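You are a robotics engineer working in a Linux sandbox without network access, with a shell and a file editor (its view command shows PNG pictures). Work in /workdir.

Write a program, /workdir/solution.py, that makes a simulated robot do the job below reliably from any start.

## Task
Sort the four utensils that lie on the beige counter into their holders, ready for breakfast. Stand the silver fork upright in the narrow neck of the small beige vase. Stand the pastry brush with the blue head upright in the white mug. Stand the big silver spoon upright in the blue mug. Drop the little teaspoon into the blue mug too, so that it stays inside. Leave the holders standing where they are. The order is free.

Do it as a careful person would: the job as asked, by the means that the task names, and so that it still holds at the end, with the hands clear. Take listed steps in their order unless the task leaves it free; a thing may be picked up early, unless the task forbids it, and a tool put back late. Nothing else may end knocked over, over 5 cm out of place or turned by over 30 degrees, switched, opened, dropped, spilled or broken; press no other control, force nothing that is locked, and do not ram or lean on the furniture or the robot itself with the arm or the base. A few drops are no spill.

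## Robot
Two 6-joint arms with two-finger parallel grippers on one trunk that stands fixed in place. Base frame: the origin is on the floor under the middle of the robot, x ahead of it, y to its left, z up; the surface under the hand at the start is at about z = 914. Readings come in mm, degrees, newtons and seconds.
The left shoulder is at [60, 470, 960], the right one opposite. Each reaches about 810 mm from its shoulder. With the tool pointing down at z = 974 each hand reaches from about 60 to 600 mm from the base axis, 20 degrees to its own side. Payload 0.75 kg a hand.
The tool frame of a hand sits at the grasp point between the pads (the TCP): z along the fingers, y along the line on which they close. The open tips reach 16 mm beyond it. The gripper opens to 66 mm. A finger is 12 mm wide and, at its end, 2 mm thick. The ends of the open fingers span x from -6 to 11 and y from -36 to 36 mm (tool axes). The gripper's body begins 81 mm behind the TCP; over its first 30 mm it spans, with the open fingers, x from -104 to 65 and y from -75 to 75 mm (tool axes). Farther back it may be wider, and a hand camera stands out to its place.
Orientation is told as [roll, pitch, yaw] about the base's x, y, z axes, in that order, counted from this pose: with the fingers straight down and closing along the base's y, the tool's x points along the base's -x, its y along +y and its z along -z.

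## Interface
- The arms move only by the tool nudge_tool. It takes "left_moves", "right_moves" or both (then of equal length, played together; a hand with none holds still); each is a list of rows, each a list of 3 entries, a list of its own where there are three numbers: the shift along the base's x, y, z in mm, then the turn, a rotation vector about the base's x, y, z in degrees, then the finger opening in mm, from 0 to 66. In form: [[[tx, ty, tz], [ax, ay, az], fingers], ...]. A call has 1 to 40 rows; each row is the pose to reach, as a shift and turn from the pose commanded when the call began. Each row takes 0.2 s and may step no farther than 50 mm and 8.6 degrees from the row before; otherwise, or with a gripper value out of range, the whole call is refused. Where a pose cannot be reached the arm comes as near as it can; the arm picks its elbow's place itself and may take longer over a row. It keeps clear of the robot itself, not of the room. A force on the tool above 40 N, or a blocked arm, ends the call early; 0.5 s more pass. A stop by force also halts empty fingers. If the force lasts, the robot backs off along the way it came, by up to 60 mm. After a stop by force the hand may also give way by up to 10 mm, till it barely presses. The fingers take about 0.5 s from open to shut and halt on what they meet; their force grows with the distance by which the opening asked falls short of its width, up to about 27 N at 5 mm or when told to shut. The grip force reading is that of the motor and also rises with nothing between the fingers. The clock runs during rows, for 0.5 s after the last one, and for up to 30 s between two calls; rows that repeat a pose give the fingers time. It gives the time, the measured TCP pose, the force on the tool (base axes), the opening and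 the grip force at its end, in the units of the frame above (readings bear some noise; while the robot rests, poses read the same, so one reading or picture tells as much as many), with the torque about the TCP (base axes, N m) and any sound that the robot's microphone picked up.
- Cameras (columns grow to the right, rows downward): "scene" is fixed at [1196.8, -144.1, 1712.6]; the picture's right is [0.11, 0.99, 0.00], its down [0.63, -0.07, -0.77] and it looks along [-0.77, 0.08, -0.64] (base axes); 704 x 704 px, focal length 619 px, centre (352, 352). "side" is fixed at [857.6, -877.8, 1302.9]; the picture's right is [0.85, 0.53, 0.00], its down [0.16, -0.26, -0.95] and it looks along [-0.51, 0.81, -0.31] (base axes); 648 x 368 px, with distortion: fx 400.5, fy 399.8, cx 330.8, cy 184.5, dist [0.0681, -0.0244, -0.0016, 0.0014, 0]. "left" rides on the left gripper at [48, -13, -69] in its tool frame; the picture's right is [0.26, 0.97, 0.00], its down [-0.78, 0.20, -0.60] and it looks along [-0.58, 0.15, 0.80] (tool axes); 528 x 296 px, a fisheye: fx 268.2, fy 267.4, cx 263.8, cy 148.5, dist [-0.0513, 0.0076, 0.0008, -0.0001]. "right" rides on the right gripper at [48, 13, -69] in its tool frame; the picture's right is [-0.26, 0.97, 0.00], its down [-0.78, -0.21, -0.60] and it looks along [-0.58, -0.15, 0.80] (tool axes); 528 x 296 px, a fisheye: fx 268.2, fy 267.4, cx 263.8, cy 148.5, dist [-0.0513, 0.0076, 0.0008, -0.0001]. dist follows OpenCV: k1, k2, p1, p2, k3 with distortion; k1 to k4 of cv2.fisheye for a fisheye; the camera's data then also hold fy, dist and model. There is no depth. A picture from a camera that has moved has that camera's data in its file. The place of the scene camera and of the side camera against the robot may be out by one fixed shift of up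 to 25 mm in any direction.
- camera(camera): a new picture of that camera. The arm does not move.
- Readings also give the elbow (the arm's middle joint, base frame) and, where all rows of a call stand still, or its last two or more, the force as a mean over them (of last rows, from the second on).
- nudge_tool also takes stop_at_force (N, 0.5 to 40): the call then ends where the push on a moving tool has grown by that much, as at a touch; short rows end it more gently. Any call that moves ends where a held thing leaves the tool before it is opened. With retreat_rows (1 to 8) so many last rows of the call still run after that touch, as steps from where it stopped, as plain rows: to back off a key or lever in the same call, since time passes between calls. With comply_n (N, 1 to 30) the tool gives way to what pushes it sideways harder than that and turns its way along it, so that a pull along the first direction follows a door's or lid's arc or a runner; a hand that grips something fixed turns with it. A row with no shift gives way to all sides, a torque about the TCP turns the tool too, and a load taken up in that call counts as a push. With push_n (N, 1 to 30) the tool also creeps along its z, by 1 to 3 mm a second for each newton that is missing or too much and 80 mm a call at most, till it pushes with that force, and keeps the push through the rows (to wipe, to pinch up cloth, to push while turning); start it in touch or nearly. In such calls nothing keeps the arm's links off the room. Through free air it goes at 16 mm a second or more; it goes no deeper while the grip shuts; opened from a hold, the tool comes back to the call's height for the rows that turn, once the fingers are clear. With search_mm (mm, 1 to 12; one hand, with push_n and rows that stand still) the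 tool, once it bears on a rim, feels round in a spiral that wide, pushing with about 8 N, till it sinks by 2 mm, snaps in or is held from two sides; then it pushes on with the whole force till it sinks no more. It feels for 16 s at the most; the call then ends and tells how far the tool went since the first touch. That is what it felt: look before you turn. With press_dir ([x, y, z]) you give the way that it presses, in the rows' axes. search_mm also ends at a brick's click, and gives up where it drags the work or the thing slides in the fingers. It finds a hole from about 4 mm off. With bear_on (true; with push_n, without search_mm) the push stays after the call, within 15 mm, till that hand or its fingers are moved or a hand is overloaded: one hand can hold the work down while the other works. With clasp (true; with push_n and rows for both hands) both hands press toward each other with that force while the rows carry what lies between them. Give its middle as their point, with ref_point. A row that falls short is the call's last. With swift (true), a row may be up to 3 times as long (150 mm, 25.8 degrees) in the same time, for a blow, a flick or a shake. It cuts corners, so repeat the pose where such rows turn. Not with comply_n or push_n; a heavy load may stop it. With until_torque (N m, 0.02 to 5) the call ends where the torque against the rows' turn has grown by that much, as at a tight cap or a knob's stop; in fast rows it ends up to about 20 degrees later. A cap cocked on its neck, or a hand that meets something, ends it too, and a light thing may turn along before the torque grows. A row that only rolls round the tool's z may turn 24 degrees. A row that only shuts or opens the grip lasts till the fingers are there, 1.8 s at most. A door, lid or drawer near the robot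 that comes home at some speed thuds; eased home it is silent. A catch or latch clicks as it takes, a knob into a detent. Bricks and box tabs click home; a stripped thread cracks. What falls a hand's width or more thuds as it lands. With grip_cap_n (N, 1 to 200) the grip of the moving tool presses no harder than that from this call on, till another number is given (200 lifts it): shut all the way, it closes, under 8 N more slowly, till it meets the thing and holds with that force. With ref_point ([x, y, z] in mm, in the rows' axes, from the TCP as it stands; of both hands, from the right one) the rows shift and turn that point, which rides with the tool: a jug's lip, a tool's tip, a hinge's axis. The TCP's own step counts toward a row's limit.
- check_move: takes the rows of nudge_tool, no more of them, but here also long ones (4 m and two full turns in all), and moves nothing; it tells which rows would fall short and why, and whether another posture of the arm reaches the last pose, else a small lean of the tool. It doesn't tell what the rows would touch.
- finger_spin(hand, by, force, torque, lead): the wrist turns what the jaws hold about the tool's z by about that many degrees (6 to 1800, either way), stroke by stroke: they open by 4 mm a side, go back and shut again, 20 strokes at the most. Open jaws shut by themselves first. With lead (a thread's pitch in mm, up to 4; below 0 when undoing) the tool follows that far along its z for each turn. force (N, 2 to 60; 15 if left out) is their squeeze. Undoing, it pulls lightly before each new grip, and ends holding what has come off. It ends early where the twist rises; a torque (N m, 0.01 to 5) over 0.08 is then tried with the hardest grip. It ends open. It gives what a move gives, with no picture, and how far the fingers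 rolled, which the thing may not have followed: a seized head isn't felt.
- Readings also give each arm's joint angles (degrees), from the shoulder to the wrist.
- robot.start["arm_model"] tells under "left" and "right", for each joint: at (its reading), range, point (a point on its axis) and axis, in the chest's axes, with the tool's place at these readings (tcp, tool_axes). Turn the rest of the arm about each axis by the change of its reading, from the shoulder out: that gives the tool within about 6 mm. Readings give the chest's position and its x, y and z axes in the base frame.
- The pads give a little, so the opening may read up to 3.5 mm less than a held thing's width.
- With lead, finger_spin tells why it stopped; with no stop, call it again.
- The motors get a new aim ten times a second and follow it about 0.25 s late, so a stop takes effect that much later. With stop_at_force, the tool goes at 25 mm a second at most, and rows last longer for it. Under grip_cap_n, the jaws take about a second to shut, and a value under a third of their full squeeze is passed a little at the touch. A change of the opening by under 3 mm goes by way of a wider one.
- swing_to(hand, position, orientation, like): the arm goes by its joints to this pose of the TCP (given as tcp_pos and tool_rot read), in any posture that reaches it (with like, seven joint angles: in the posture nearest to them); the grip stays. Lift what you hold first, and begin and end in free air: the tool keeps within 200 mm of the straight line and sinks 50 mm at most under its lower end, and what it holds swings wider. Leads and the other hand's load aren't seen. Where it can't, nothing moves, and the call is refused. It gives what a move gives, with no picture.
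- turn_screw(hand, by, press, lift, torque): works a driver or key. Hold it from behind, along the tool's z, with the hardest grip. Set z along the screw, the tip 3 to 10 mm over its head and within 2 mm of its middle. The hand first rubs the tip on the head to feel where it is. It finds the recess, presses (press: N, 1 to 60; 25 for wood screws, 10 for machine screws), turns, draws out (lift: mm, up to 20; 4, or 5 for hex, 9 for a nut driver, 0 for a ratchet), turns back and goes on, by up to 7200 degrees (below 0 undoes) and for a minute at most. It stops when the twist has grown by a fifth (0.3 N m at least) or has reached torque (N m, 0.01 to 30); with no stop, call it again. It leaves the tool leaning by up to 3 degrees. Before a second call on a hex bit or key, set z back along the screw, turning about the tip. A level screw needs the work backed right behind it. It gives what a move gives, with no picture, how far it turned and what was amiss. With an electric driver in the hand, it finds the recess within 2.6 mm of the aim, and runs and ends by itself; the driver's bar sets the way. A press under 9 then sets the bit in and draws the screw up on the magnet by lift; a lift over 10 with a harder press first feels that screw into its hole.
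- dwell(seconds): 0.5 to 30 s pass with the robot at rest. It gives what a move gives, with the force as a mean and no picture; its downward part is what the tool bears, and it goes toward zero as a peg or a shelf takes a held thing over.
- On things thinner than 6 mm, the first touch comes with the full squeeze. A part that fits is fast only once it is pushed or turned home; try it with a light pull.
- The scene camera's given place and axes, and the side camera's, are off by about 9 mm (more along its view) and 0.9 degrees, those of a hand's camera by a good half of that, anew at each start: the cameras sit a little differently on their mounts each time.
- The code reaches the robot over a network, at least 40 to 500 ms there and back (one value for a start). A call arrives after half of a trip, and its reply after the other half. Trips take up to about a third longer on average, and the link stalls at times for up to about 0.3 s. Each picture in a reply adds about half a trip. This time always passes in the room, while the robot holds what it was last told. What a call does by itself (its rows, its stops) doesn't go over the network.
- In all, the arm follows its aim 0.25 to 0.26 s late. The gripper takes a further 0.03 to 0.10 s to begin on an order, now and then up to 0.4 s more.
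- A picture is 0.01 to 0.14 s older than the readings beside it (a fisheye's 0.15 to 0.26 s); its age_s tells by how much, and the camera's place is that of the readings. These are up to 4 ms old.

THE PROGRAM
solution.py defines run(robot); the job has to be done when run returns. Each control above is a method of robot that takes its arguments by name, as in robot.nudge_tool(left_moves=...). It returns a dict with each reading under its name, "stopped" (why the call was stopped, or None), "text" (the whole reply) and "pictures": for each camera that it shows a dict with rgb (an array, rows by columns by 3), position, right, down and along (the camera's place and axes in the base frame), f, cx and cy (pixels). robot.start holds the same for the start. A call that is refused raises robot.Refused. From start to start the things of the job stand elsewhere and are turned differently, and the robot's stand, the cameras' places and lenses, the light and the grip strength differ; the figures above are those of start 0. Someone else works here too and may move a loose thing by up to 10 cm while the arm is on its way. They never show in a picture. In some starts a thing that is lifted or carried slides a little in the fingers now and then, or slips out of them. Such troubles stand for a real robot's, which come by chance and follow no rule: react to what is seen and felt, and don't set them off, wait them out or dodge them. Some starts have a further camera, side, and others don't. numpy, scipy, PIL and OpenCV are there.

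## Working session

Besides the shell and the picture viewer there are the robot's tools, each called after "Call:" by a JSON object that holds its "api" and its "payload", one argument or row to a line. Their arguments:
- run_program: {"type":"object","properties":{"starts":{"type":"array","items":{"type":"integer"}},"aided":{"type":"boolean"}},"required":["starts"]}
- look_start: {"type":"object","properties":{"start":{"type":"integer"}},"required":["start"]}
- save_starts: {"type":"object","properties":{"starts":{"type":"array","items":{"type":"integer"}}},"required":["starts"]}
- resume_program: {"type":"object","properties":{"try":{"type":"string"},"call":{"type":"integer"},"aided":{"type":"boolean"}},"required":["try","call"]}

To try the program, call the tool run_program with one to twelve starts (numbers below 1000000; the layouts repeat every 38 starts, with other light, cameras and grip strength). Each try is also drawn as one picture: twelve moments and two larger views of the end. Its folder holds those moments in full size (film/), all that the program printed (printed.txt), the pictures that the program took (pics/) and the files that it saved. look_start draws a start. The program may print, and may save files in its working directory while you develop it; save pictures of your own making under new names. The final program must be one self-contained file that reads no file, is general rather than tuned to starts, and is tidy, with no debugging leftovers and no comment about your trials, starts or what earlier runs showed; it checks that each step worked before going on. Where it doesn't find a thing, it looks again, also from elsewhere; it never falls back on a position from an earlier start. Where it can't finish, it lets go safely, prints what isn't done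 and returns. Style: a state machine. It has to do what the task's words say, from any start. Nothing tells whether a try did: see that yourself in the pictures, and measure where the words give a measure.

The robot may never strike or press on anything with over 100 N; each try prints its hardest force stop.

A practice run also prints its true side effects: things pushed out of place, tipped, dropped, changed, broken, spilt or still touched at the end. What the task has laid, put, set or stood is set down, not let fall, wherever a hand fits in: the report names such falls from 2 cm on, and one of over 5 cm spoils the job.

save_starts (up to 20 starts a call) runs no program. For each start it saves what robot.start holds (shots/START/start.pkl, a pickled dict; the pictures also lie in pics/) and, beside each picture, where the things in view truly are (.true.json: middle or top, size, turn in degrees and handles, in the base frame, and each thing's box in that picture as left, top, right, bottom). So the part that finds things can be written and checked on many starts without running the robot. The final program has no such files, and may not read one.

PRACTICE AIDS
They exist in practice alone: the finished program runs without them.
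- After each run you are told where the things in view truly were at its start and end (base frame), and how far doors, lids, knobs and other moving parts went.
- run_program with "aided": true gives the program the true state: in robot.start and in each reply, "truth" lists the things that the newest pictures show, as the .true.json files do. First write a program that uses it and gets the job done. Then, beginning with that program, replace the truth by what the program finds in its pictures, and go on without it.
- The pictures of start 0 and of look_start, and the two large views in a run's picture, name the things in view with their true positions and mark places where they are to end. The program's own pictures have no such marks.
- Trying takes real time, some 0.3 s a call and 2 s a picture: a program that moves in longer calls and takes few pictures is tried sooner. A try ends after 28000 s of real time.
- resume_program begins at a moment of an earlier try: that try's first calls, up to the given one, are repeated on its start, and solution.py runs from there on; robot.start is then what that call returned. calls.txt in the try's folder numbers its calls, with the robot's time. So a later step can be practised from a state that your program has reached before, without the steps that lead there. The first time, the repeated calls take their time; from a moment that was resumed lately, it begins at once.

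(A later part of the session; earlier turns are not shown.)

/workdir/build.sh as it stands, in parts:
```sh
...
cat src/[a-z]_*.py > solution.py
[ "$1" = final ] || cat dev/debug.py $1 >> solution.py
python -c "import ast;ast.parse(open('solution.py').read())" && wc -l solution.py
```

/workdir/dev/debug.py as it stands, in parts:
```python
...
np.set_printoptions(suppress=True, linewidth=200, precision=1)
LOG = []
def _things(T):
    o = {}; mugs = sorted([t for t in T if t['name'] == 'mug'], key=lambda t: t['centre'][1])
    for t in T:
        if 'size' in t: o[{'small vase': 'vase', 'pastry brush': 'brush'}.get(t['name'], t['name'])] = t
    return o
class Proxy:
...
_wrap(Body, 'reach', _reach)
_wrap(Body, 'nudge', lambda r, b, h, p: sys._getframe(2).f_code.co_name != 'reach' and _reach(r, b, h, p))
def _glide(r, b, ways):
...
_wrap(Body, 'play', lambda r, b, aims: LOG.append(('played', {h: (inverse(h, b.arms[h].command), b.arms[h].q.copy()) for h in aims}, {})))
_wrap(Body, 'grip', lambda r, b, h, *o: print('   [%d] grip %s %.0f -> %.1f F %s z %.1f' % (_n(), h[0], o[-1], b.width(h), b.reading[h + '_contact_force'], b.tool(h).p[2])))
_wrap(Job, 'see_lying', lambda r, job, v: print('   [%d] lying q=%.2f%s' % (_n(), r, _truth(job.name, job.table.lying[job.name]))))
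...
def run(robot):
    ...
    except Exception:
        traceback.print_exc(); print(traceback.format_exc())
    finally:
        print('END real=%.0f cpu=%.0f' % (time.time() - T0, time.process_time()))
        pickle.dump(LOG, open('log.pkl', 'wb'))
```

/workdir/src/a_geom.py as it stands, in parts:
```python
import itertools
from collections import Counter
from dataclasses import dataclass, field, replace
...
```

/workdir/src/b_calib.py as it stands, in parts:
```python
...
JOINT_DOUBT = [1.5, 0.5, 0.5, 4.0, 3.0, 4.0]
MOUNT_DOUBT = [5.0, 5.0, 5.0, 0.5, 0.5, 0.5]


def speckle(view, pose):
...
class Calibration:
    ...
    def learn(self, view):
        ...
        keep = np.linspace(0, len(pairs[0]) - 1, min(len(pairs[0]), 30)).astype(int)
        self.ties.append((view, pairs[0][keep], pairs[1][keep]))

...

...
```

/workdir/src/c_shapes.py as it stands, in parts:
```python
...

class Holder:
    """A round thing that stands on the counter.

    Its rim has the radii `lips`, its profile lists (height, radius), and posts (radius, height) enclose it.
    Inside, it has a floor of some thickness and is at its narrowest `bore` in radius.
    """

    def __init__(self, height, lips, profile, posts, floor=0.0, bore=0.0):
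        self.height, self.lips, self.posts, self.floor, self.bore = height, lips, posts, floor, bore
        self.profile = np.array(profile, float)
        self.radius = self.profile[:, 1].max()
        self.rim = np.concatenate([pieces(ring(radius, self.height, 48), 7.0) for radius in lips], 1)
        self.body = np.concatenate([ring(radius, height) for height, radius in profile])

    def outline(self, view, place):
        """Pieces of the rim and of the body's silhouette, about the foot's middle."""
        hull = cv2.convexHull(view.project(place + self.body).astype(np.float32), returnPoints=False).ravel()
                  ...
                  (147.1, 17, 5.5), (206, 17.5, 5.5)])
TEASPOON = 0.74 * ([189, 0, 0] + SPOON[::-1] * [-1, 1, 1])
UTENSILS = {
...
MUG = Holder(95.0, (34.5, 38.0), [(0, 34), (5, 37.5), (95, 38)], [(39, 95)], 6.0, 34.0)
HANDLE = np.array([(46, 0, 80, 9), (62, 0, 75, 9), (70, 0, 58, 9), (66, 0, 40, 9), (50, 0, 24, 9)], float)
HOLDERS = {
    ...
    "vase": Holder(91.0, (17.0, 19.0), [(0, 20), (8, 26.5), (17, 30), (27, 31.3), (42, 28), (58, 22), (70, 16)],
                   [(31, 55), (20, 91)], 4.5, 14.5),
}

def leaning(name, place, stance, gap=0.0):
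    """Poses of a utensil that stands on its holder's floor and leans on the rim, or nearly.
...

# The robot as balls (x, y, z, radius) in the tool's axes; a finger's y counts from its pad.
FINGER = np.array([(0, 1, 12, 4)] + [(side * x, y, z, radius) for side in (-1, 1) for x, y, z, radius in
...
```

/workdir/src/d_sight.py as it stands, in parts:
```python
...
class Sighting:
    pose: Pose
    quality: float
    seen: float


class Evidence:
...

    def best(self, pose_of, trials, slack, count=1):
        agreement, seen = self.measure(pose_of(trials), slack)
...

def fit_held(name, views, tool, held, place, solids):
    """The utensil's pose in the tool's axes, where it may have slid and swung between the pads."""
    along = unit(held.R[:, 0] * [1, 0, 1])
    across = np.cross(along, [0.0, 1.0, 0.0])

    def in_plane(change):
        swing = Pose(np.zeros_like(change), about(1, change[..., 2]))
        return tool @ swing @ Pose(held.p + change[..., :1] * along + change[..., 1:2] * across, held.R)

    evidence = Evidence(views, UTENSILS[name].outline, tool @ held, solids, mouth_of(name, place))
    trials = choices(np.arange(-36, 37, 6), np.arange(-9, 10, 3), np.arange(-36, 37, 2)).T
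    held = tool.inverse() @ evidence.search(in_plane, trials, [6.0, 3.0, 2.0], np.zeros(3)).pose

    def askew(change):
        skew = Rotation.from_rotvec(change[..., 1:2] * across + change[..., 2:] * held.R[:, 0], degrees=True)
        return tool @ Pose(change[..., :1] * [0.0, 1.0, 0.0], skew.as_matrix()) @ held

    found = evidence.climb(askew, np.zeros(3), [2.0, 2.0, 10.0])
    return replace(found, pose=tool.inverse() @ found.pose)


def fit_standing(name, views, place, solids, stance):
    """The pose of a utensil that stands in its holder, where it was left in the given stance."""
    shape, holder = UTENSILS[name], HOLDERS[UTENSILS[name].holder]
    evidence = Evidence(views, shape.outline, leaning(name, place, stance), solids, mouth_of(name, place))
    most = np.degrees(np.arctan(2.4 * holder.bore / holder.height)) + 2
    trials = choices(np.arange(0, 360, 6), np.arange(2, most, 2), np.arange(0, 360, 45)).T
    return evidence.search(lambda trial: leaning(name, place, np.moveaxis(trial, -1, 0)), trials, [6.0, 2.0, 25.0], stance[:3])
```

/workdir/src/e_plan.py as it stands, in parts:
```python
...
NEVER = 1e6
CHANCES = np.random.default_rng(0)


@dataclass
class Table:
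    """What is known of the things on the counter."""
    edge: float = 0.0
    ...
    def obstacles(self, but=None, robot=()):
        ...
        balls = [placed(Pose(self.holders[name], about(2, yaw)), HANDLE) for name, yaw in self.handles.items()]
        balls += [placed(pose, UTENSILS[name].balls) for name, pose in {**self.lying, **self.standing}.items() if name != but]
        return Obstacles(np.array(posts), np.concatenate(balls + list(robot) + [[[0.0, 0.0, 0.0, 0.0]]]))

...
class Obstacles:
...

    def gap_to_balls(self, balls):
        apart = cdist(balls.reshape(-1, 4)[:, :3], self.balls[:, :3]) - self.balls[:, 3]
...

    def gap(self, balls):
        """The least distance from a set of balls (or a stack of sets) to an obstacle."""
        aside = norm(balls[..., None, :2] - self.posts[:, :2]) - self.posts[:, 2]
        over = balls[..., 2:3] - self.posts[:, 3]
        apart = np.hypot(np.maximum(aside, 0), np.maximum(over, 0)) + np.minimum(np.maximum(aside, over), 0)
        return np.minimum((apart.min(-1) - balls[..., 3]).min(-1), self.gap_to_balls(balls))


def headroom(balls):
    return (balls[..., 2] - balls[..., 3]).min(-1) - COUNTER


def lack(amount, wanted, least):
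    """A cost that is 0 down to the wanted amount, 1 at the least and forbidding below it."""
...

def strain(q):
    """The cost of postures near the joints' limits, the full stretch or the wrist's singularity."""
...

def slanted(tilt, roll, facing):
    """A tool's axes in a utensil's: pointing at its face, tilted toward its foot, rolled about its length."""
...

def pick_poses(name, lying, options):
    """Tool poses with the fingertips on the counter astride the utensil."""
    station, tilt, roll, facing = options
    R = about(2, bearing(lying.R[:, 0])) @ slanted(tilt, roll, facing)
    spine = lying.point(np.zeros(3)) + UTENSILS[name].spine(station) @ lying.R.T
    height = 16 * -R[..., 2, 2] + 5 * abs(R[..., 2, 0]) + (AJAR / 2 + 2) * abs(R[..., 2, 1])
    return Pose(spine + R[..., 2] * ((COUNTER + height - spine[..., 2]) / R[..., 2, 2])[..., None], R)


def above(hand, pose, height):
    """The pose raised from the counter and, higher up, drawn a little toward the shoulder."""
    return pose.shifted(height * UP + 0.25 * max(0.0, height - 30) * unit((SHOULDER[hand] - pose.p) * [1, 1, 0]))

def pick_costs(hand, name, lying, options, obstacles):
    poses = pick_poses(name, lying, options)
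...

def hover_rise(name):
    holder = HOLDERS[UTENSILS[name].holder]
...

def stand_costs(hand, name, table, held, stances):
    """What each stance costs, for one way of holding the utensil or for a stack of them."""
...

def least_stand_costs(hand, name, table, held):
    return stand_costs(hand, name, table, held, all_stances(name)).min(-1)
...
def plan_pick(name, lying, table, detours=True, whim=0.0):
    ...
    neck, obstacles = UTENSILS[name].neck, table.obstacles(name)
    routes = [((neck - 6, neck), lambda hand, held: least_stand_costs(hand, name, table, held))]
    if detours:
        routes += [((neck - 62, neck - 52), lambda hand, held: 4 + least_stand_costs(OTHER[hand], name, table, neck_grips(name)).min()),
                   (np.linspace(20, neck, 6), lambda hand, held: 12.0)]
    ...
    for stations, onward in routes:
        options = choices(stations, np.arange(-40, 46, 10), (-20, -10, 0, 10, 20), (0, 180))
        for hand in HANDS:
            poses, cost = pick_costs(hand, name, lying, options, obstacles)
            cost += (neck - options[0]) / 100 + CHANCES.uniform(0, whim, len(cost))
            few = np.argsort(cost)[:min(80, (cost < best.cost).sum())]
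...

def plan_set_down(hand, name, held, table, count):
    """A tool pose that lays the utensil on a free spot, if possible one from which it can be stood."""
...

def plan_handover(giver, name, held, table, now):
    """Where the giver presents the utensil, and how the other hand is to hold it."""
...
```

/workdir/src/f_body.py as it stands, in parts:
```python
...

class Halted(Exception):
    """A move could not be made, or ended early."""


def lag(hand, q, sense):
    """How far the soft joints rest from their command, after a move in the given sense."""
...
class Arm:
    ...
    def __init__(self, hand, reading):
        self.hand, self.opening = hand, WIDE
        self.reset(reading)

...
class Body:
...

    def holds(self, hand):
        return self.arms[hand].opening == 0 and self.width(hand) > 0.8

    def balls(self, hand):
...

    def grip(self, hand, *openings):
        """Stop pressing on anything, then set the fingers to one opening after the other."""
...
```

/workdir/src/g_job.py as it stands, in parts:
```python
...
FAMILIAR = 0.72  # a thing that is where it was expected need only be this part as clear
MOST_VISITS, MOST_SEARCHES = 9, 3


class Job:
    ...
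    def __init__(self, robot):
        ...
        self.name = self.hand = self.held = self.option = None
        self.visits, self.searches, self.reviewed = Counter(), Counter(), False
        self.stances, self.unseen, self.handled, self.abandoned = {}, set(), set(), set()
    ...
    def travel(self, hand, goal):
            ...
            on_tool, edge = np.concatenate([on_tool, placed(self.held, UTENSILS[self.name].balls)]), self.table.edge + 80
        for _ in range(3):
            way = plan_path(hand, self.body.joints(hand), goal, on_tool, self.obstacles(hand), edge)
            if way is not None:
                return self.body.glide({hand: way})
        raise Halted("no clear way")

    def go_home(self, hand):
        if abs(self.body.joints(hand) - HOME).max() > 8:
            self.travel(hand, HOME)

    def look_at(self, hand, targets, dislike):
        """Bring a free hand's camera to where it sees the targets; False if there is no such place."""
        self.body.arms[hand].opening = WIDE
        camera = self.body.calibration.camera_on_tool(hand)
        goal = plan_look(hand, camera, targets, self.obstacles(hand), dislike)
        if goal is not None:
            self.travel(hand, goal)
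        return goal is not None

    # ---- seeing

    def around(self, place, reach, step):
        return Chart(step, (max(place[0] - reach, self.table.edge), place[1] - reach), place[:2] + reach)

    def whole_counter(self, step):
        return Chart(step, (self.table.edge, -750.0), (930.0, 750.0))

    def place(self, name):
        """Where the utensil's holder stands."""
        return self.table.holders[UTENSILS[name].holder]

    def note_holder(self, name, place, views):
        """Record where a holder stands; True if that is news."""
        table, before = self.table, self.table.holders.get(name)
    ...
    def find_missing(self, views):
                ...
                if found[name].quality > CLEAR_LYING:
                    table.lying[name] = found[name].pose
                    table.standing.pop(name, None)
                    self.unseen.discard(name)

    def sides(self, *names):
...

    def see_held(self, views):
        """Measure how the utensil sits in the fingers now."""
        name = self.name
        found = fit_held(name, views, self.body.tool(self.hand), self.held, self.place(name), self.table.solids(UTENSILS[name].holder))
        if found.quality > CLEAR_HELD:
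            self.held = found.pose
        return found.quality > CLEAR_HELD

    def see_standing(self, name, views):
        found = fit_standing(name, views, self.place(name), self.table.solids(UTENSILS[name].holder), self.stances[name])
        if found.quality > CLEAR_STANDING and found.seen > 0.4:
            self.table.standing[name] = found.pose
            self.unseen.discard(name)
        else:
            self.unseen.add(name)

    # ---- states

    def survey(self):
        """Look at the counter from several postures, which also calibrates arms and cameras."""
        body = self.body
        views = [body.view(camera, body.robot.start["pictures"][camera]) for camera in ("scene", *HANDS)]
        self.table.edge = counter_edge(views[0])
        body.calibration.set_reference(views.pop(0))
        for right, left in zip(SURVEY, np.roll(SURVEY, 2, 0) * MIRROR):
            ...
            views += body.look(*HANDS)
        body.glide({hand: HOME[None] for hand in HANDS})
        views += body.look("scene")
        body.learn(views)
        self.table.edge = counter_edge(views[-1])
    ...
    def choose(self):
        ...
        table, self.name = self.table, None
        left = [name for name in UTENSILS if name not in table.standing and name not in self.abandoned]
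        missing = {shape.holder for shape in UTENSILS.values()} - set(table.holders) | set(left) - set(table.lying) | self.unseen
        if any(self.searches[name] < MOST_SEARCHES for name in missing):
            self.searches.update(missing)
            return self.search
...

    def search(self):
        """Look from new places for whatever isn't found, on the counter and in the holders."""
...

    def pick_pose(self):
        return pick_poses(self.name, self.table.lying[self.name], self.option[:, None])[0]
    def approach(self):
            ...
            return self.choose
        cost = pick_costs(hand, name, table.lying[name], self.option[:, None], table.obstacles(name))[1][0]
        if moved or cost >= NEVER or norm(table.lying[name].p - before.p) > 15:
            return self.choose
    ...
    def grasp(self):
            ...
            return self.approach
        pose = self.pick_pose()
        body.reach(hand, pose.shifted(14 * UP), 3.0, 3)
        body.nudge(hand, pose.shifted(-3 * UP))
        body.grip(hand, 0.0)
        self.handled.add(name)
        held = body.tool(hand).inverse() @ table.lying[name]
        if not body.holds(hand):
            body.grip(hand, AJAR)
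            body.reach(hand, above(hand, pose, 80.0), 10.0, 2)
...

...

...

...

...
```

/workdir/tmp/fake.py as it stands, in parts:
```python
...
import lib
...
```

```bash
cd /workdir && cp -r src tmp/src_006 && python - <<'P'
import re
def sub(f, a, b, n=1):
    s=open(f).read(); assert s.count(a)>=1, (f,a); assert n!=1 or s.count(a)==1,(f,a,s.count(a)); open(f,'w').write(s.replace(a,b))
def between(f, a, b, new):
    s=open(f).read(); i=s.index(a); j=s.index(b,i) if b else len(s); open(f,'w').write(s[:i]+new+s[j:])
# ---- calibration: light ties
f='src/b_calib.py'
sub(f,"self.ties.append((view, pairs[0][keep], pairs[1][keep]))","self.ties.append((Posture(view.name, view.joints), pairs[0][keep], pairs[1][keep]))")
sub(f,"MOUNT_DOUBT = [5.0, 5.0, 5.0, 0.5, 0.5, 0.5]\n","MOUNT_DOUBT = [5.0, 5.0, 5.0, 0.5, 0.5, 0.5]\nPosture = namedtuple(\"Posture\", \"name joints\")\n")
sub('src/a_geom.py',"from collections import Counter","from collections import Counter, namedtuple")
# ---- shapes
f='src/c_shapes.py'
between(f,"class Holder:","    def outline(self, view, place):",'''class Holder:
    """A round thing that stands on the counter.

    Its rim has the radii `lips`, its profile lists (height, radius), and posts (radius, height) enclose it.
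    Inside, it has a floor of some thickness, and `depth` above that floor it is `bore` in radius.
    """

    def __init__(self, height, lips, profile, posts, floor=0.0, depth=0.0, bore=0.0):
        self.height, self.lips, self.posts = height, lips, posts
        self.floor, self.depth, self.bore = floor, depth, bore
        self.profile = np.array(profile, float)
        self.radius = self.profile[:, 1].max()
        self.rim = np.concatenate([pieces(ring(radius, self.height, 48), 7.0) for radius in lips], 1)
        self.body = np.concatenate([ring(radius, height) for height, radius in profile])

''')
between(f,"TEASPOON = 0.74","HANDLE = ",'''BOWL_FIRST = [189, 0, 0] + SPOON[::-1] * [-1, 1, 1]
UTENSILS = {
    "fork": Utensil(FORK, 2.5, 106.0, "vase", [(7, 0, 0), (7, 180, 0.5)]),
    "brush": Utensil(BRUSH, 8.0, 124.0, "white mug", [(7, 0, 0), (7, 180, 0)]),
    "spoon": Utensil(BOWL_FIRST, 2.5, 130.0, "blue mug", [(9, roll, 0) for roll in (0, 90, 180, 270)]),
    "teaspoon": Utensil(0.74 * BOWL_FIRST, 2.0, 103.0, "blue mug", [(13, roll, 0) for roll in (0, 90, 180, 270)]),
}
MUG = Holder(95.0, (34.5, 38.0), [(0, 34), (5, 37.5), (95, 38)], [(39, 95)], 6.0, 89.0, 34.0)
''')
sub(f,"[(31, 55), (20, 91)], 4.5, 14.5),","[(31, 55), (20, 91)], 4.5, 72.0, 12.5),")
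between(f,"def leaning(","# The robot as balls",'''def leaning(name, place, stance, gap=0.0, rise=0.0):
    """Poses of a utensil that leans in its holder, `gap` from the wall and with its foot `rise` over the floor.

    A stance is (azimuth of the lean, lean, roll); at a roll of 0 the utensil's face is toward the wall.
    """
    shape = UTENSILS[name]
    holder, (azimuth, lean, roll) = HOLDERS[shape.holder], stance[:3]
    foot = shape.spine(0.0)
    R = about(1, lean) @ about(2, roll) @ frame(shape.spine(holder.depth) - foot, UP).T
    out, aside, up = np.moveaxis((shape.edge[0] - foot) @ np.swapaxes(R, -1, -2), -1, 0)
    wall = np.sqrt(np.maximum(holder.bore ** 2 - aside ** 2, 0)) + 2 * np.maximum(up - max(holder.depth - rise, 30), 0)
    shift = (wall - out).min(-1) - shape.thickness / 2 - gap
    R = about(2, azimuth) @ R
    return Pose(place + (holder.floor + rise) * UP + shift[..., None] * heading(azimuth) - R @ foot, R)


''')
# ---- sight
f='src/d_sight.py'
sub(f,"    quality: float\n    seen: float\n","    quality: float\n    seen: float\n    values: np.ndarray = None\n")
between(f,"    def best(self","    def search(self",'''    def best(self, pose_of, trials, slack, count=1, penalty=0.0):
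        agreement, seen = self.measure(pose_of(trials), slack)
        return trials[np.argsort(CHANCE * seen - agreement + penalty)[:count]]

    def climb(self, pose_of, start, spans):
        """Refines up to three parameters, as far as the views give a reason to, and tells what is then seen."""
        steps, values = np.unique(STEPS[:, :len(spans)], axis=0) * spans, start
        for scale, slack in ((1.0, 2.5), (0.5, 1.5), (0.25, 1.0), (0.1, 1.0)):
            trials = values + scale * steps
            values = self.best(pose_of, trials, slack, 1, 0.01 * norm((trials - start) / spans) ** 2)[0]
        agreement, seen = self.measure(pose_of(values[None]), 1.0)
        return Sighting(pose_of(values), agreement[0] / (seen[0] + 0.1), seen[0], values)

''')
between(f,"def fit_held(",None,'''def fit_held(name, views, tool, held, place, solids):
    """The utensil's pose in the tool's axes, where it may have slid and swung between the pads."""
    along = unit(held.R[:, 0] * [1, 0, 1])
    across = np.cross(along, [0.0, 1.0, 0.0])

    def in_plane(change):
        swing = Pose(np.zeros_like(change), about(1, change[..., 2]))
        return tool @ swing @ Pose(held.p + change[..., :1] * along + change[..., 1:2] * across, held.R)

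    evidence = Evidence(views, UTENSILS[name].outline, tool @ held, solids, mouth_of(name, place))
    trials = choices(np.arange(-36, 37, 6), np.arange(-9, 10, 3), np.arange(-36, 37, 2)).T
    held = tool.inverse() @ evidence.search(in_plane, trials, [6.0, 3.0, 2.0], np.zeros(3)).pose

    def askew(change):
        skew = Rotation.from_rotvec(change[..., 1:2] * across + change[..., 2:] * held.R[:, 0], degrees=True)
        return tool @ Pose(change[..., :1] * [0.0, 1.0, 0.0], skew.as_matrix()) @ held

    found = evidence.climb(askew, np.zeros(3), [2.0, 2.0, 10.0])
    return replace(found, pose=tool.inverse() @ found.pose)


def flipped(name, held):
    """The two poses in which a utensil, taken by its edges, would have turned flat between the pads."""
    shape, station = UTENSILS[name], held.inverse().p[0]
    tangent = held.R @ unit(shape.spine(station + 6) - shape.spine(station - 6))
    pivot = Pose(held.point(shape.spine(station)), np.eye(3))
    return [pivot.adjusted(np.r_[0, 0, 0, roll * tangent]) @ pivot.inverse() @ held for roll in (-90, 90)]


def fit_standing(name, views, place, solids, stance):
    """The pose of a utensil that stands in its holder, where it was last in the given stance."""
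    shape, holder = UTENSILS[name], HOLDERS[UTENSILS[name].holder]
    evidence = Evidence(views, shape.outline, leaning(name, place, stance), solids, mouth_of(name, place))
    most = np.degrees(np.arctan((holder.bore + holder.radius - 5) / holder.depth)) + 3
    trials = choices(np.arange(0, 360, 6), np.arange(2, most, 2), np.arange(0, 360, 45)).T
    return evidence.search(lambda trial: leaning(name, place, np.moveaxis(trial, -1, 0)),
                           trials, [6.0, 2.0, 25.0], stance[:3])
''')
# ---- plan
f='src/e_plan.py'
sub(f,"balls += [placed(pose, UTENSILS[name].balls) for name, pose in {**self.lying, **self.standing}.items() if name != but]",
 "balls += [placed(pose, UTENSILS[name].balls)\n                  for name, pose in [*self.lying.items(), *self.standing.items()] if name != but]")
between(f,"    def gap_to_balls","def headroom",'''    def gap(self, balls):
        """The least distance from a set of balls (or a stack of sets) to an obstacle."""
        flat, gaps = balls.reshape(-1, 4), []
        for some in np.array_split(flat, 1 + len(flat) // 5000):
            aside = cdist(some[:, :2], self.posts[:, :2]) - self.posts[:, 2]
            over = some[:, 2:3] - self.posts[:, 3]
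            to_posts = np.hypot(np.maximum(aside, 0), np.maximum(over, 0)) + np.minimum(np.maximum(aside, over), 0)
            to_balls = cdist(some[:, :3], self.balls[:, :3]) - self.balls[:, 3]
            gaps.append(np.c_[to_posts, to_balls].min(1) - some[:, 3])
        return np.concatenate(gaps).reshape(balls.shape[:-1]).min(-1)


''')
between(f,"def strain(q)","def slanted",'''def strain(q, leeway=0.0):
    """The cost of postures near the joints' limits, the full stretch or the wrist's singularity."""
    return lack(np.minimum(q - LOWEST, HIGHEST - q).min(-1), 16.0, -leeway)


def posture_cost(hand, pose, on_tool, obstacles, wanted=25.0, least=6.0, leeway=0.0):
    """Joint angles for a stack of tool poses, and what they cost in strain and closeness."""
    q = inverse(hand, pose)
    cost = strain(q, leeway)
    usable = cost < NEVER
    if usable.any():
        balls = np.concatenate([placed(pose[usable], on_tool), arm_balls(hand, q[usable])], -2)
        cost[usable] += 3 * lack(obstacles.gap(balls), wanted, least - leeway)
        cost[usable] += lack(headroom(balls[:, 2 * len(FINGER):]), 20.0, 5.0)
    return q, cost


''')
between(f,"def pick_poses","def above",'''def pick_poses(name, lying, options):
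    """Tool poses with the fingertips on the counter, shut on the utensil."""
    shape, (station, tilt, roll, facing) = UTENSILS[name], options
    R = about(2, bearing(lying.R[:, 0])) @ slanted(tilt, roll, facing)
    spine = lying.apply(shape.spine(station))
    x, y, z = np.moveaxis(R[..., 2, :], -1, 0)
    height = 16.3 * -z + np.maximum(6.2 * x, -10.3 * x) + (shape.half_width(station) + 2) * abs(y)
    return Pose(spine + R[..., 2] * ((COUNTER + height - spine[..., 2]) / z)[..., None], R)


''')
between(f,"def pick_costs","def hover_rise",'''def pick_costs(hand, name, lying, options, obstacles, leeway=0.0):
    poses, (station, tilt, roll, _) = pick_poses(name, lying, options), options
    cost = np.max([posture_cost(hand, above(hand, poses, height), hand_balls(AJAR), obstacles, 22.0, 4.0, leeway)[1]
                   for height in (0.0, 30.0, 80.0)], axis=0)
    raised_finger = 2 * UTENSILS[name].half_width(station) * sind(roll)
    return poses, cost + (roll / 12) ** 2 + (raised_finger / 3.5) ** 2 + (tilt / 50) ** 4


def stand_poses(name, place, held, stances, rise=0.0):
    """Tool poses that stand the utensil as it is held, and how much higher than asked the rim keeps the fingers."""
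    holder, grip = HOLDERS[UTENSILS[name].holder], held.inverse()
    gap = 1.5 + min(rise / 30, 1.0) * (3.5 + holder.bore / 4)
    tool = leaning(name, place, stances, gap, rise) @ Pose(grip.p[..., None, :], grip.R[..., None, :, :])
    drop = np.maximum(COUNTER + holder.height + 21 - tool.p[..., 2], 0)
    return tool.shifted(drop[..., None] * UP), drop


''')
between(f,"def stand_costs","def least_stand_costs",'''def stand_costs(hand, name, table, held, stances, leeway=0.0):
    """What each stance costs, for one way of holding the utensil or for a stack of them."""
    place, obstacles, top = table.holders[UTENSILS[name].holder], table.obstacles(name), hover_rise(name)
    poses, drop = stand_poses(name, place, held, stances)
    flat = Pose(poses.p.reshape(-1, 3), poses.R.reshape(-1, 3, 3))
    stages = (flat, flat.shifted(top / 2 * UP), flat.shifted(top * UP), backed_off(flat, 50.0))
    cost = np.max([posture_cost(hand, stage, hand_balls(AJAR), obstacles, 22.0, 5.0, leeway)[1] for stage in stages], 0)
    own = np.concatenate([placed(leaning(name, place, stances, 1.5, rise), UTENSILS[name].balls)
                          for rise in (0, 30, 60)], 1)
    crowding = np.clip(1 - Obstacles(obstacles.posts[:1], obstacles.balls).gap(own) / 14, 0, 2) ** 2
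    falling = lack(-drop, 0.0, (-40.0 if name == "teaspoon" else -13.0) - leeway)
    return cost.reshape(drop.shape) + stances[3] + crowding + falling


''')
sub(f,"routes = [((neck - 6, neck), lambda","routes = [((neck - 12, neck - 6, neck), lambda")
sub(f,"((neck - 62, neck - 52), lambda","((neck - 58, neck - 50), lambda")
sub(f,"(-20, -10, 0, 10, 20)","(-20, -13, -7, 0, 7, 13, 20)")
sub(f,"cost += (neck - options[0]) / 100 +","cost += (neck - options[0]) / 60 +")
between(f,"def plan_set_down","def plan_handover",'''def plan_set_down(hand, name, held, table):
    """A tool pose that lays the utensil on a free spot, if possible one from which it can be stood; and how it lies."""
    shape, obstacles = UTENSILS[name], table.obstacles(name)
    places = CHANCES.uniform([table.edge + 110, -550, -180], [720, 550, 180], (1500, 3))
    level = frame(-np.cross(np.cross(held.R[:, 0], UP), held.R[:, 0]), held.R[:, 0]).T
    face_down = (level @ held.R)[2, 2] < 0
    lying = lying_at(shape, face_down)(places)
    R = about(2, places[:, 2]) @ level
    tool = Pose(on_counter(places[:, :2]) - R @ held.point(shape.spine(shape.length / 2)), R)
    lowest = np.minimum(headroom(placed(tool, hand_balls(10.0))), (tool @ held).apply(shape.edge[0])[..., 2].min(1) - COUNTER - 1)
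    tool = tool.shifted(-lowest[:, None] * UP)
    cost = lack(obstacles.gap(placed(lying, shape.balls)), 70.0, 20.0) + np.max(
        [posture_cost(hand, above(hand, tool, height), hand_balls(AJAR), obstacles)[1] for height in (0.0, 80.0)], axis=0)
    few = [k for k in np.argsort(cost)[:12] if cost[k] < NEVER]
    if not few:
        raise Halted("there is no free spot")
    best = min(few, key=lambda k: cost[k] + min(50.0, plan_pick(name, lying[k], table, False).cost))
    return tool[best], lying[best]


''')
sub(f,'CHANCES = np.random.default_rng(0)\n','CHANCES = np.random.default_rng(0)\n\n\nclass Halted(Exception):\n    """A move could not be made, or ended early."""\n')
# ---- body
f='src/f_body.py'
sub(f,'''class Halted(Exception):
    """A move could not be made, or ended early."""


''','')
sub(f,'''        self.hand, self.opening = hand, WIDE
''','''        self.hand, self.opening, self.idle_squeeze = hand, WIDE, np.inf
''')
sub(f,'''    def holds(self, hand):
        return self.arms[hand].opening == 0 and self.width(hand) > 0.8
''','''    def squeeze(self, hand):
        return self.reading[f"{hand}_grip_force"]

    def holds(self, hand):
        """A thing that lies flat between the pads shows only in the grip's force."""
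        arm = self.arms[hand]
        return arm.opening == 0 and (self.width(hand) > 0.8 or self.squeeze(hand) > arm.idle_squeeze + 2.0)
''')
between(f,"    def grip(self",None,'''    def touch_down(self, hand, pose, press):
        """Come down on a pose by the shoulder alone, while friction keeps the other joints on aim, and press lightly."""
        arm = self.arms[hand]
        per_mm = np.array([0.0, -np.degrees(1 / norm((pose.p - SHOULDER[hand])[:2])), 0.0, 0.0, 0.0, 0.0])
        self.reach(hand, forward(hand, inverse(hand, pose) + 14 * per_mm), 2.5, 3)
        for height in (5.0, -press):
            arm.sense = np.zeros(6)
            self.play({hand: arm.rows([arm.q + (pose.p[2] + height - self.tool(hand).p[2]) * per_mm], 12.0)})
            if height > 0:
                arm.learn_trim()

    def relax(self, hand):
        """Stop pressing on anything."""
        arm = self.arms[hand]
        arm.sense = np.zeros(6)
        self.play({hand: arm.rows([arm.q], 12.0)})

    def grip(self, hand, opening):
        arm = self.arms[hand]
        arm.opening = opening
        self.play({hand: np.tile(inverse(hand, arm.command), (2, 1))})
''')
# ---- job
f='src/g_job.py'
sub(f,"return Chart(step, (max(place[0] - reach, self.table.edge), place[1] - reach), place[:2] + reach)","return Chart(step, (max(place[0] - reach, self.table.edge + 15), place[1] - reach), place[:2] + reach)")
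sub(f,"return Chart(step, (self.table.edge, -750.0), (930.0, 750.0))","return Chart(step, (self.table.edge + 15, -750.0), (930.0, 750.0))")
sub(f,"""                    table.lying[name] = found[name].pose
                    table.standing.pop(name, None)
                    self.unseen.discard(name)
""","""                    table.lying[name] = found[name].pose
""")
between(f,"    def see_held(self","    # ---- states",'''    def see_held(self, views):
        """Measure how the utensil sits in the fingers now; False if it isn't seen."""
        name, tool, guesses = self.name, self.body.tool(self.hand), [self.held]
        if self.body.width(self.hand) < 3.5 and abs(self.held.R[1, 1]) > 0.7:
            guesses += flipped(name, self.held)
        solids = self.table.solids(UTENSILS[name].holder)
        found = [fit_held(name, views, tool, guess, self.place(name), solids) for guess in guesses]
        found = max(found, key=lambda one: one.quality + 0.03 * (one is found[0]))
        if found.quality > CLEAR_HELD:
            self.held = found.pose
        return found.quality > CLEAR_HELD

    def see_standing(self, name, views):
        """Note whether the utensil stands in its holder, unless the views don't tell."""
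        solids = self.table.solids(UTENSILS[name].holder)
        found = fit_standing(name, views, self.place(name), solids, self.stances[name])
        if found.seen > 0.4 and found.quality > CLEAR_STANDING:
            self.table.standing[name], self.stances[name] = found.pose, found.values
            self.table.lying.pop(name, None)
            self.unseen.discard(name)
        elif found.seen > 0.4 and found.quality < FAMILIAR * CLEAR_STANDING:
            self.unseen.add(name)

''')
sub(f,'''        body.glide({hand: HOME[None] for hand in HANDS})
        views += body.look("scene")
''','''        for arm in body.arms.values():
            arm.opening = 0.0
        body.glide({hand: HOME[None] for hand in HANDS})
        for hand, arm in body.arms.items():
            arm.idle_squeeze = body.squeeze(hand)
        views += body.look("scene")
''')
between(f,"        left = [name for name in UTENSILS if name not in table.standing","            self.searches.update",'''        left = [name for name in UTENSILS if name not in self.abandoned and (name not in table.standing or name in self.unseen)]
        missing = {shape.holder for shape in UTENSILS.values()} - set(table.holders) | set(left) - set(table.lying)
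        if any(self.searches[name] < MOST_SEARCHES for name in missing):
''')
sub(f,"table.obstacles(name))[1][0]\n","table.obstacles(name), LEEWAY)[1][0]\n")
sub(f,"MOST_VISITS, MOST_SEARCHES = 9, 3\n","LEEWAY = 5.0  # a plan is kept while it oversteps its margins by less than this\nMOST_VISITS, MOST_SEARCHES = 9, 3\n")
between(f,"        pose = self.pick_pose()\n        body.reach(hand, pose.shifted(14","    def route",'''        pose = self.pick_pose()
        body.arms[hand].opening = 2 * float(UTENSILS[name].half_width(self.option[0])) + 20
        body.touch_down(hand, pose, 6.0)
        body.grip(hand, 0.0)
        self.handled.add(name)
        if not body.holds(hand):
            body.grip(hand, AJAR)
            body.reach(hand, above(hand, pose, 80.0), 10.0, 2)
            return self.approach
        self.take(hand, table.lying.pop(name))
        table.standing.pop(name, None)
        body.reach(hand, above(hand, pose, 30.0), 10.0, 1)
        body.reach(hand, above(hand, pose, 80.0), 10.0, 2)
        return self.route

''')
sub(f,"    def pick_pose(self):","""    def take(self, hand, pose):
        \"\"\"Note that the hand has shut on the utensil, which was at this pose; the pads centre it.\"\"\"
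        held = self.body.tool(hand).inverse() @ pose
        between_pads = held.point(UTENSILS[self.name].spine(held.inverse().p[0]))
        self.hand, self.held = hand, held.shifted([0.0, -between_pads[1], 0.0])

    def pick_pose(self):""")
sub(f,"UTENSILS[name].neck - 40:","UTENSILS[name].neck - 38:")
between(f,"        body.reach(taker, taking(), 2.5, 3)","    def stand_pose",'''        for _ in range(3):
            body.reach(taker, taking(), 2.5, 3)
            body.relax(taker)
            body.grip(taker, 0.0)
            if body.width(taker) < 2 * shape.half_width(shape.neck) + 2.0:
                break
            body.grip(taker, AJAR)
            self.held = self.held.shifted(-6 * self.held.R[:, 0])
        if not body.holds(taker):
            body.grip(taker, AJAR)
            body.reach(taker, withdrawn(taking(), 70.0), 10.0, 1)
            return self.set_down
        body.relax(giver)
        self.take(taker, body.tool(giver) @ self.held)
        body.grip(giver, AJAR)
        body.reach(giver, withdrawn(body.tool(giver), 70.0), 10.0, 1)
        self.go_home(giver)
        return self.route

    def set_down(self):
        """Lay the utensil on a free spot, to pick it anew."""
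        body, name, hand = self.body, self.name, self.hand
        self.go_home(OTHER[hand])
        pose, lying = plan_set_down(hand, name, self.held, self.table)
        self.travel(hand, inverse(hand, above(hand, pose, 80.0)))
        body.touch_down(hand, pose, 2.0)
        body.relax(hand)
        body.grip(hand, AJAR)
        self.table.lying[name], self.held = lying, None
        body.reach(hand, above(hand, pose, 80.0), 10.0, 2)
        return self.choose

''')
sub(f,"        body, name, giver, taker = self.body, self.name, self.hand, OTHER[self.hand]\n","        body, name, giver, taker = self.body, self.name, self.hand, OTHER[self.hand]\n        shape = UTENSILS[name]\n")
sub(f,"self.held.inverse().p[0] > UTENSILS[name].neck - 28:","self.held.inverse().p[0] > shape.neck - 28:")
between(f,"    def stand_pose","    def carry",'''    def stand_pose(self, rise):
        """The tool's pose with the utensil's foot so far over the holder's floor."""
        return stand_poses(self.name, self.place(self.name), self.held, self.stances[self.name][:, None], rise)[0][0]

''')
sub(f,"self.stances[self.name][:, None])[0]\n        return norm","self.stances[self.name][:, None], LEEWAY)[0]\n        return norm")
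sub(f,"        if not self.sight_line_up():\n            return self.watch\n","        if not self.sight_line_up():\n            self.misses += 1\n            return self.watch if self.misses % 3 else self.set_down\n")
sub(f,"self.visits, self.searches, self.reviewed = Counter(), Counter(), False","self.visits, self.searches, self.misses, self.reviewed = Counter(), Counter(), 0, False")
sub(f,"(28.0, 3.0, True), (8.0, 2.0, False)):","(30.0, 3.0, True)):")
sub(f,"body.nudge(hand, self.stand_pose(-3.0))","body.touch_down(hand, self.stand_pose(0.0), 2.0)")
sub(f,"        body.grip(hand, body.width(hand) + 6.0, AJAR)\n","        body.relax(hand)\n        body.grip(hand, body.width(hand) + 6.0)\n        body.grip(hand, AJAR)\n")
sub(f,"""        if self.held is not None and not body.holds(self.hand):
            self.held = None
""","""        if self.held is not None:
            body.grip(self.hand, 0.0)
            self.held = self.held if body.holds(self.hand) else None
""")
# ---- debug
f='dev/debug.py'
sub(f,"LOG = []\n","LOG = []\n_out = open('debug.txt', 'w') if 'DRY' not in globals() else sys.stdout; _print = print\ndef print(*a):\n    _print(*a, file=_out); _out.flush()\n    if _out is not sys.stdout and (str(a[0]).startswith(('Not done', 'Interrupted', 'END', 'Traceback'))): _print(*a)\n")
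sub(f,"print('END real=%.0f cpu=%.0f' % (time.time() - T0, time.process_time()))","import resource; print('END real=%.0f cpu=%.0f mem=%.0f' % (time.time() - T0, time.process_time(), resource.getrusage(0).ru_maxrss / 1e3))")
sub(f,"-> %.1f F %s z %.1f' % (_n(), h[0], o[-1], b.width(h),","-> %.1f/%.1f F %s z %.1f' % (_n(), h[0], o[-1], b.width(h), b.squeeze(h),")
sub(f,"_wrap(Body, 'nudge',","_wrap(Body, 'touch_down', _reach)\n_wrap(Body, 'nudge',")
sub(f,"        traceback.print_exc(); print(traceback.format_exc())","        print(traceback.format_exc())")
sub('tmp/show.sh',"for l in open(f'/workdir/runs/{run}/printed.txt'):","import os\nf=f'/workdir/runs/{run}/debug.txt'\nfor l in open(f if os.path.exists(f) else f'/workdir/runs/{run}/printed.txt'):")
sub('tmp/lib.py',"(n=='teaspoon')","('spoon' in n)")
sub('tmp/fake.py',"exec(open('/workdir/solution.py').read())","DRY=1\nexec(open('/workdir/solution.py').read())")
sub('tmp/fake.py',"r[h+'_contact_force']=0","r[h+'_contact_force']=0; r[h+'_grip_force']=20")
sub('tmp/fake.py',"Sighting(last[n],.7,2)","Sighting(last[n],.7,2,a[-1][:3])")
P
./build.sh && time python tmp/fake.py $(seq 0 19) > tmp/o1.txt; grep -E "=====|plan |Interr|Not done|Trace|Error|HAND_OVER|SET_DOWN|END" tmp/o1.txt | sed -e 's/np.float64//; s/Pick(cost=//; s/, hand=/ /; s/, option=array//; s/\(\.[0-9]\)[0-9]*/\1/g; s/t=.*cpu=[0-9]* //; s/ \+/ /g' | paste -sd' ' | sed 's/=====/\n/g; s/ plan//g' | cut -c1-330
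```

```text
1881 solution.py

 0  fork (0.4) 'right'([106., 10., 0., 0.]))  brush (2.6) 'right'([124., 40., -7., 180.]))  spoon (4.8) 'left'([ 80., -20., 0., 180.])) [65] HAND_OVER spoon left None  teaspoon (2.1) 'left'([103., 20., 0., 0.])) 
 1  fork (5.4) 'right'([ 56., 0., 0., 180.])) [19] HAND_OVER fork right None  brush (0.4) 'right'([124., 40., 0., 180.]))  spoon (0.9) 'left'([130., 40., 7., 180.]))  teaspoon (2.3) 'left'([103., 20., 0., 0.])) 
 2  fork (5.4) 'right'([ 56., 0., 0., 180.])) [19] HAND_OVER fork right None  brush (0.1) 'right'([124., 30., 0., 180.]))  spoon (4.8) 'left'([ 80., -20., 0., 0.])) [74] HAND_OVER spoon left None  teaspoon (0.7) 'left'([103., 20., 0., 180.])) 
 3  fork (0.4) 'right'([106., 10., 0., 0.]))  brush (0.0) 'right'([124., 10., 0., 180.]))  spoon (1.3) 'left'([124., -10., 7., 0.]))  teaspoon (1.1) 'left'([103., 20., 0., 180.])) 
 4  fork (5.4) 'right'([ 56., 0., 0., 180.])) [19] HAND_OVER fork right None  brush (1.4) 'right'([118., -10., 7., 0.]))  spoon (0.0) 'left'([130., 10., 0., 180.]))  teaspoon (2.6) 'left'([103., 20., 0., 180.])) 
 5  fork (0.4) 'right'([106., 10., 0., 0.]))  brush (0.0) 'right'([124., 10., 0., 0.]))  spoon (0.4) 'left'([130., 30., 0., 180.]))  teaspoon (2.4) 'left'([103., 20., 0., 180.])) 
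 6  fork (0.4) 'right'([106., -10., 0., 0.]))  brush (0.0) 'right'([124., 0., 0., 0.]))  spoon (0.6) 'left'([130., 40., 0., 180.]))  teaspoon (1.1) 'left'([103., 20., 0., 180.])) 
 7  fork (5.5) 'right'([56., 20., 0., 0.])) [19] HAND_OVER fork right None  brush (0.6) 'left'([124., 40., 0., 180.]))  spoon (0.0) 'left'([130., 10., 0., 180.]))  teaspoon (2.3) 'left'([103., 20., 0., 180.])) 
 8  fork (0.4) 'right'([106., 10., 0., 0.]))  brush (0.5) 'right'([124., -10., 0., 0.]))  spoon (0.0) 'left'([130., 10., 0., 180.]))  teaspoon (2.0) 'left'([103., 20., 0., 0.])) 
 9  fork (5.4) 'right'([ 56., 0., 0., 180.])) [19] HAND_OVER fork right None  brush (0.0) 'right'([124., 10., 0., 0.]))  spoon (0.1) 'left'([130., 0., 0., 0.]))  teaspoon (0.9) 'left'([103., 20., 0., 180.])) 
 10  fork (0.4) 'right'([106., -10., 0., 0.]))  brush (0.1) 'right'([124., 30., 0., 180.]))  spoon (0.0) 'left'([130., 0., 0., 0.]))  teaspoon (1.4) 'left'([103., 20., 0., 180.])) 
 11  fork (5.4) 'right'([ 56., 0., 0., 180.])) [19] HAND_OVER fork right None  brush (2.1) 'right'([112., -10., 7., 0.]))  spoon (2.9) 'left'([130., 10., 13., 180.]))  teaspoon (0.6) 'left'([103., 20., 0., 0.])) 
 12  fork (0.4) 'right'([106., -10., 0., 0.]))  brush (0.0) 'right'([124., 0., 0., 0.]))  spoon (0.0) 'left'([130., 0., 0., 0.]))  teaspoon (1.0) 'left'([103., 20., 0., 180.])) 
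 13  fork (0.4) 'right'([106., 0., 0., 0.]))  brush (0.1) 'right'([118., 20., 0., 180.]))  spoon (4.8) 'left'([ 80., -10., 0., 0.])) [68] HAND_OVER spoon left None  teaspoon (2.0) 'left'([103., 20., 0., 0.])) 
 14  fork (0.4) 'right'([106., 10., 0., 0.]))  brush (3.9) 'right'([124., 30., 13., 180.]))  spoon (0.0) 'left'([130., -10., 0., 0.]))  teaspoon (1.2) 'left'([103., 0., 0., 0.])) 
 15  fork (0.5) 'right'([106., 20., 0., 180.]))  brush (0.0) 'right'([124., -10., 0., 0.]))  spoon (0.5) 'left'([124., -10., 0., 0.]))  teaspoon (0.9) 'left'([103., 20., 0., 180.])) 
 16  fork (0.5) 'right'([106., 20., 0., 180.]))  brush (0.0) 'right'([124., 0., 0., 0.]))  spoon (1.3) 'left'([130., -10., -7., 0.]))  teaspoon (1.3) 'left'([103., 20., 0., 180.])) 
 17  fork (0.5) 'right'([106., 0., 0., 0.]))  brush (0.1) 'right'([124., 30., 0., 180.]))  spoon (0.0) 'left'([130., 0., 0., 0.]))  teaspoon (0.9) 'left'([103., 20., 0., 180.])) 
 18  fork (0.4) 'right'([106., -10., 0., 0.]))  brush (0.1) 'right'([124., 30., 0., 180.]))  spoon (0.4) 'left'([124., -10., 0., 0.]))  teaspoon (1.2) 'left'([103., 0., 0., 0.])) 
 19  fork (0.4) 'right'([106., -10., 0., 0.]))  brush (0.1) 'right'([124., 30., 0., 0.]))  spoon (0.0) 'left'([130., 10., 0., 180.]))  teaspoon (2.6) 'left'([103., 20., 0., 180.]))
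real	4m59.627s
user	4m32.598s
sys	0m3.826s
```

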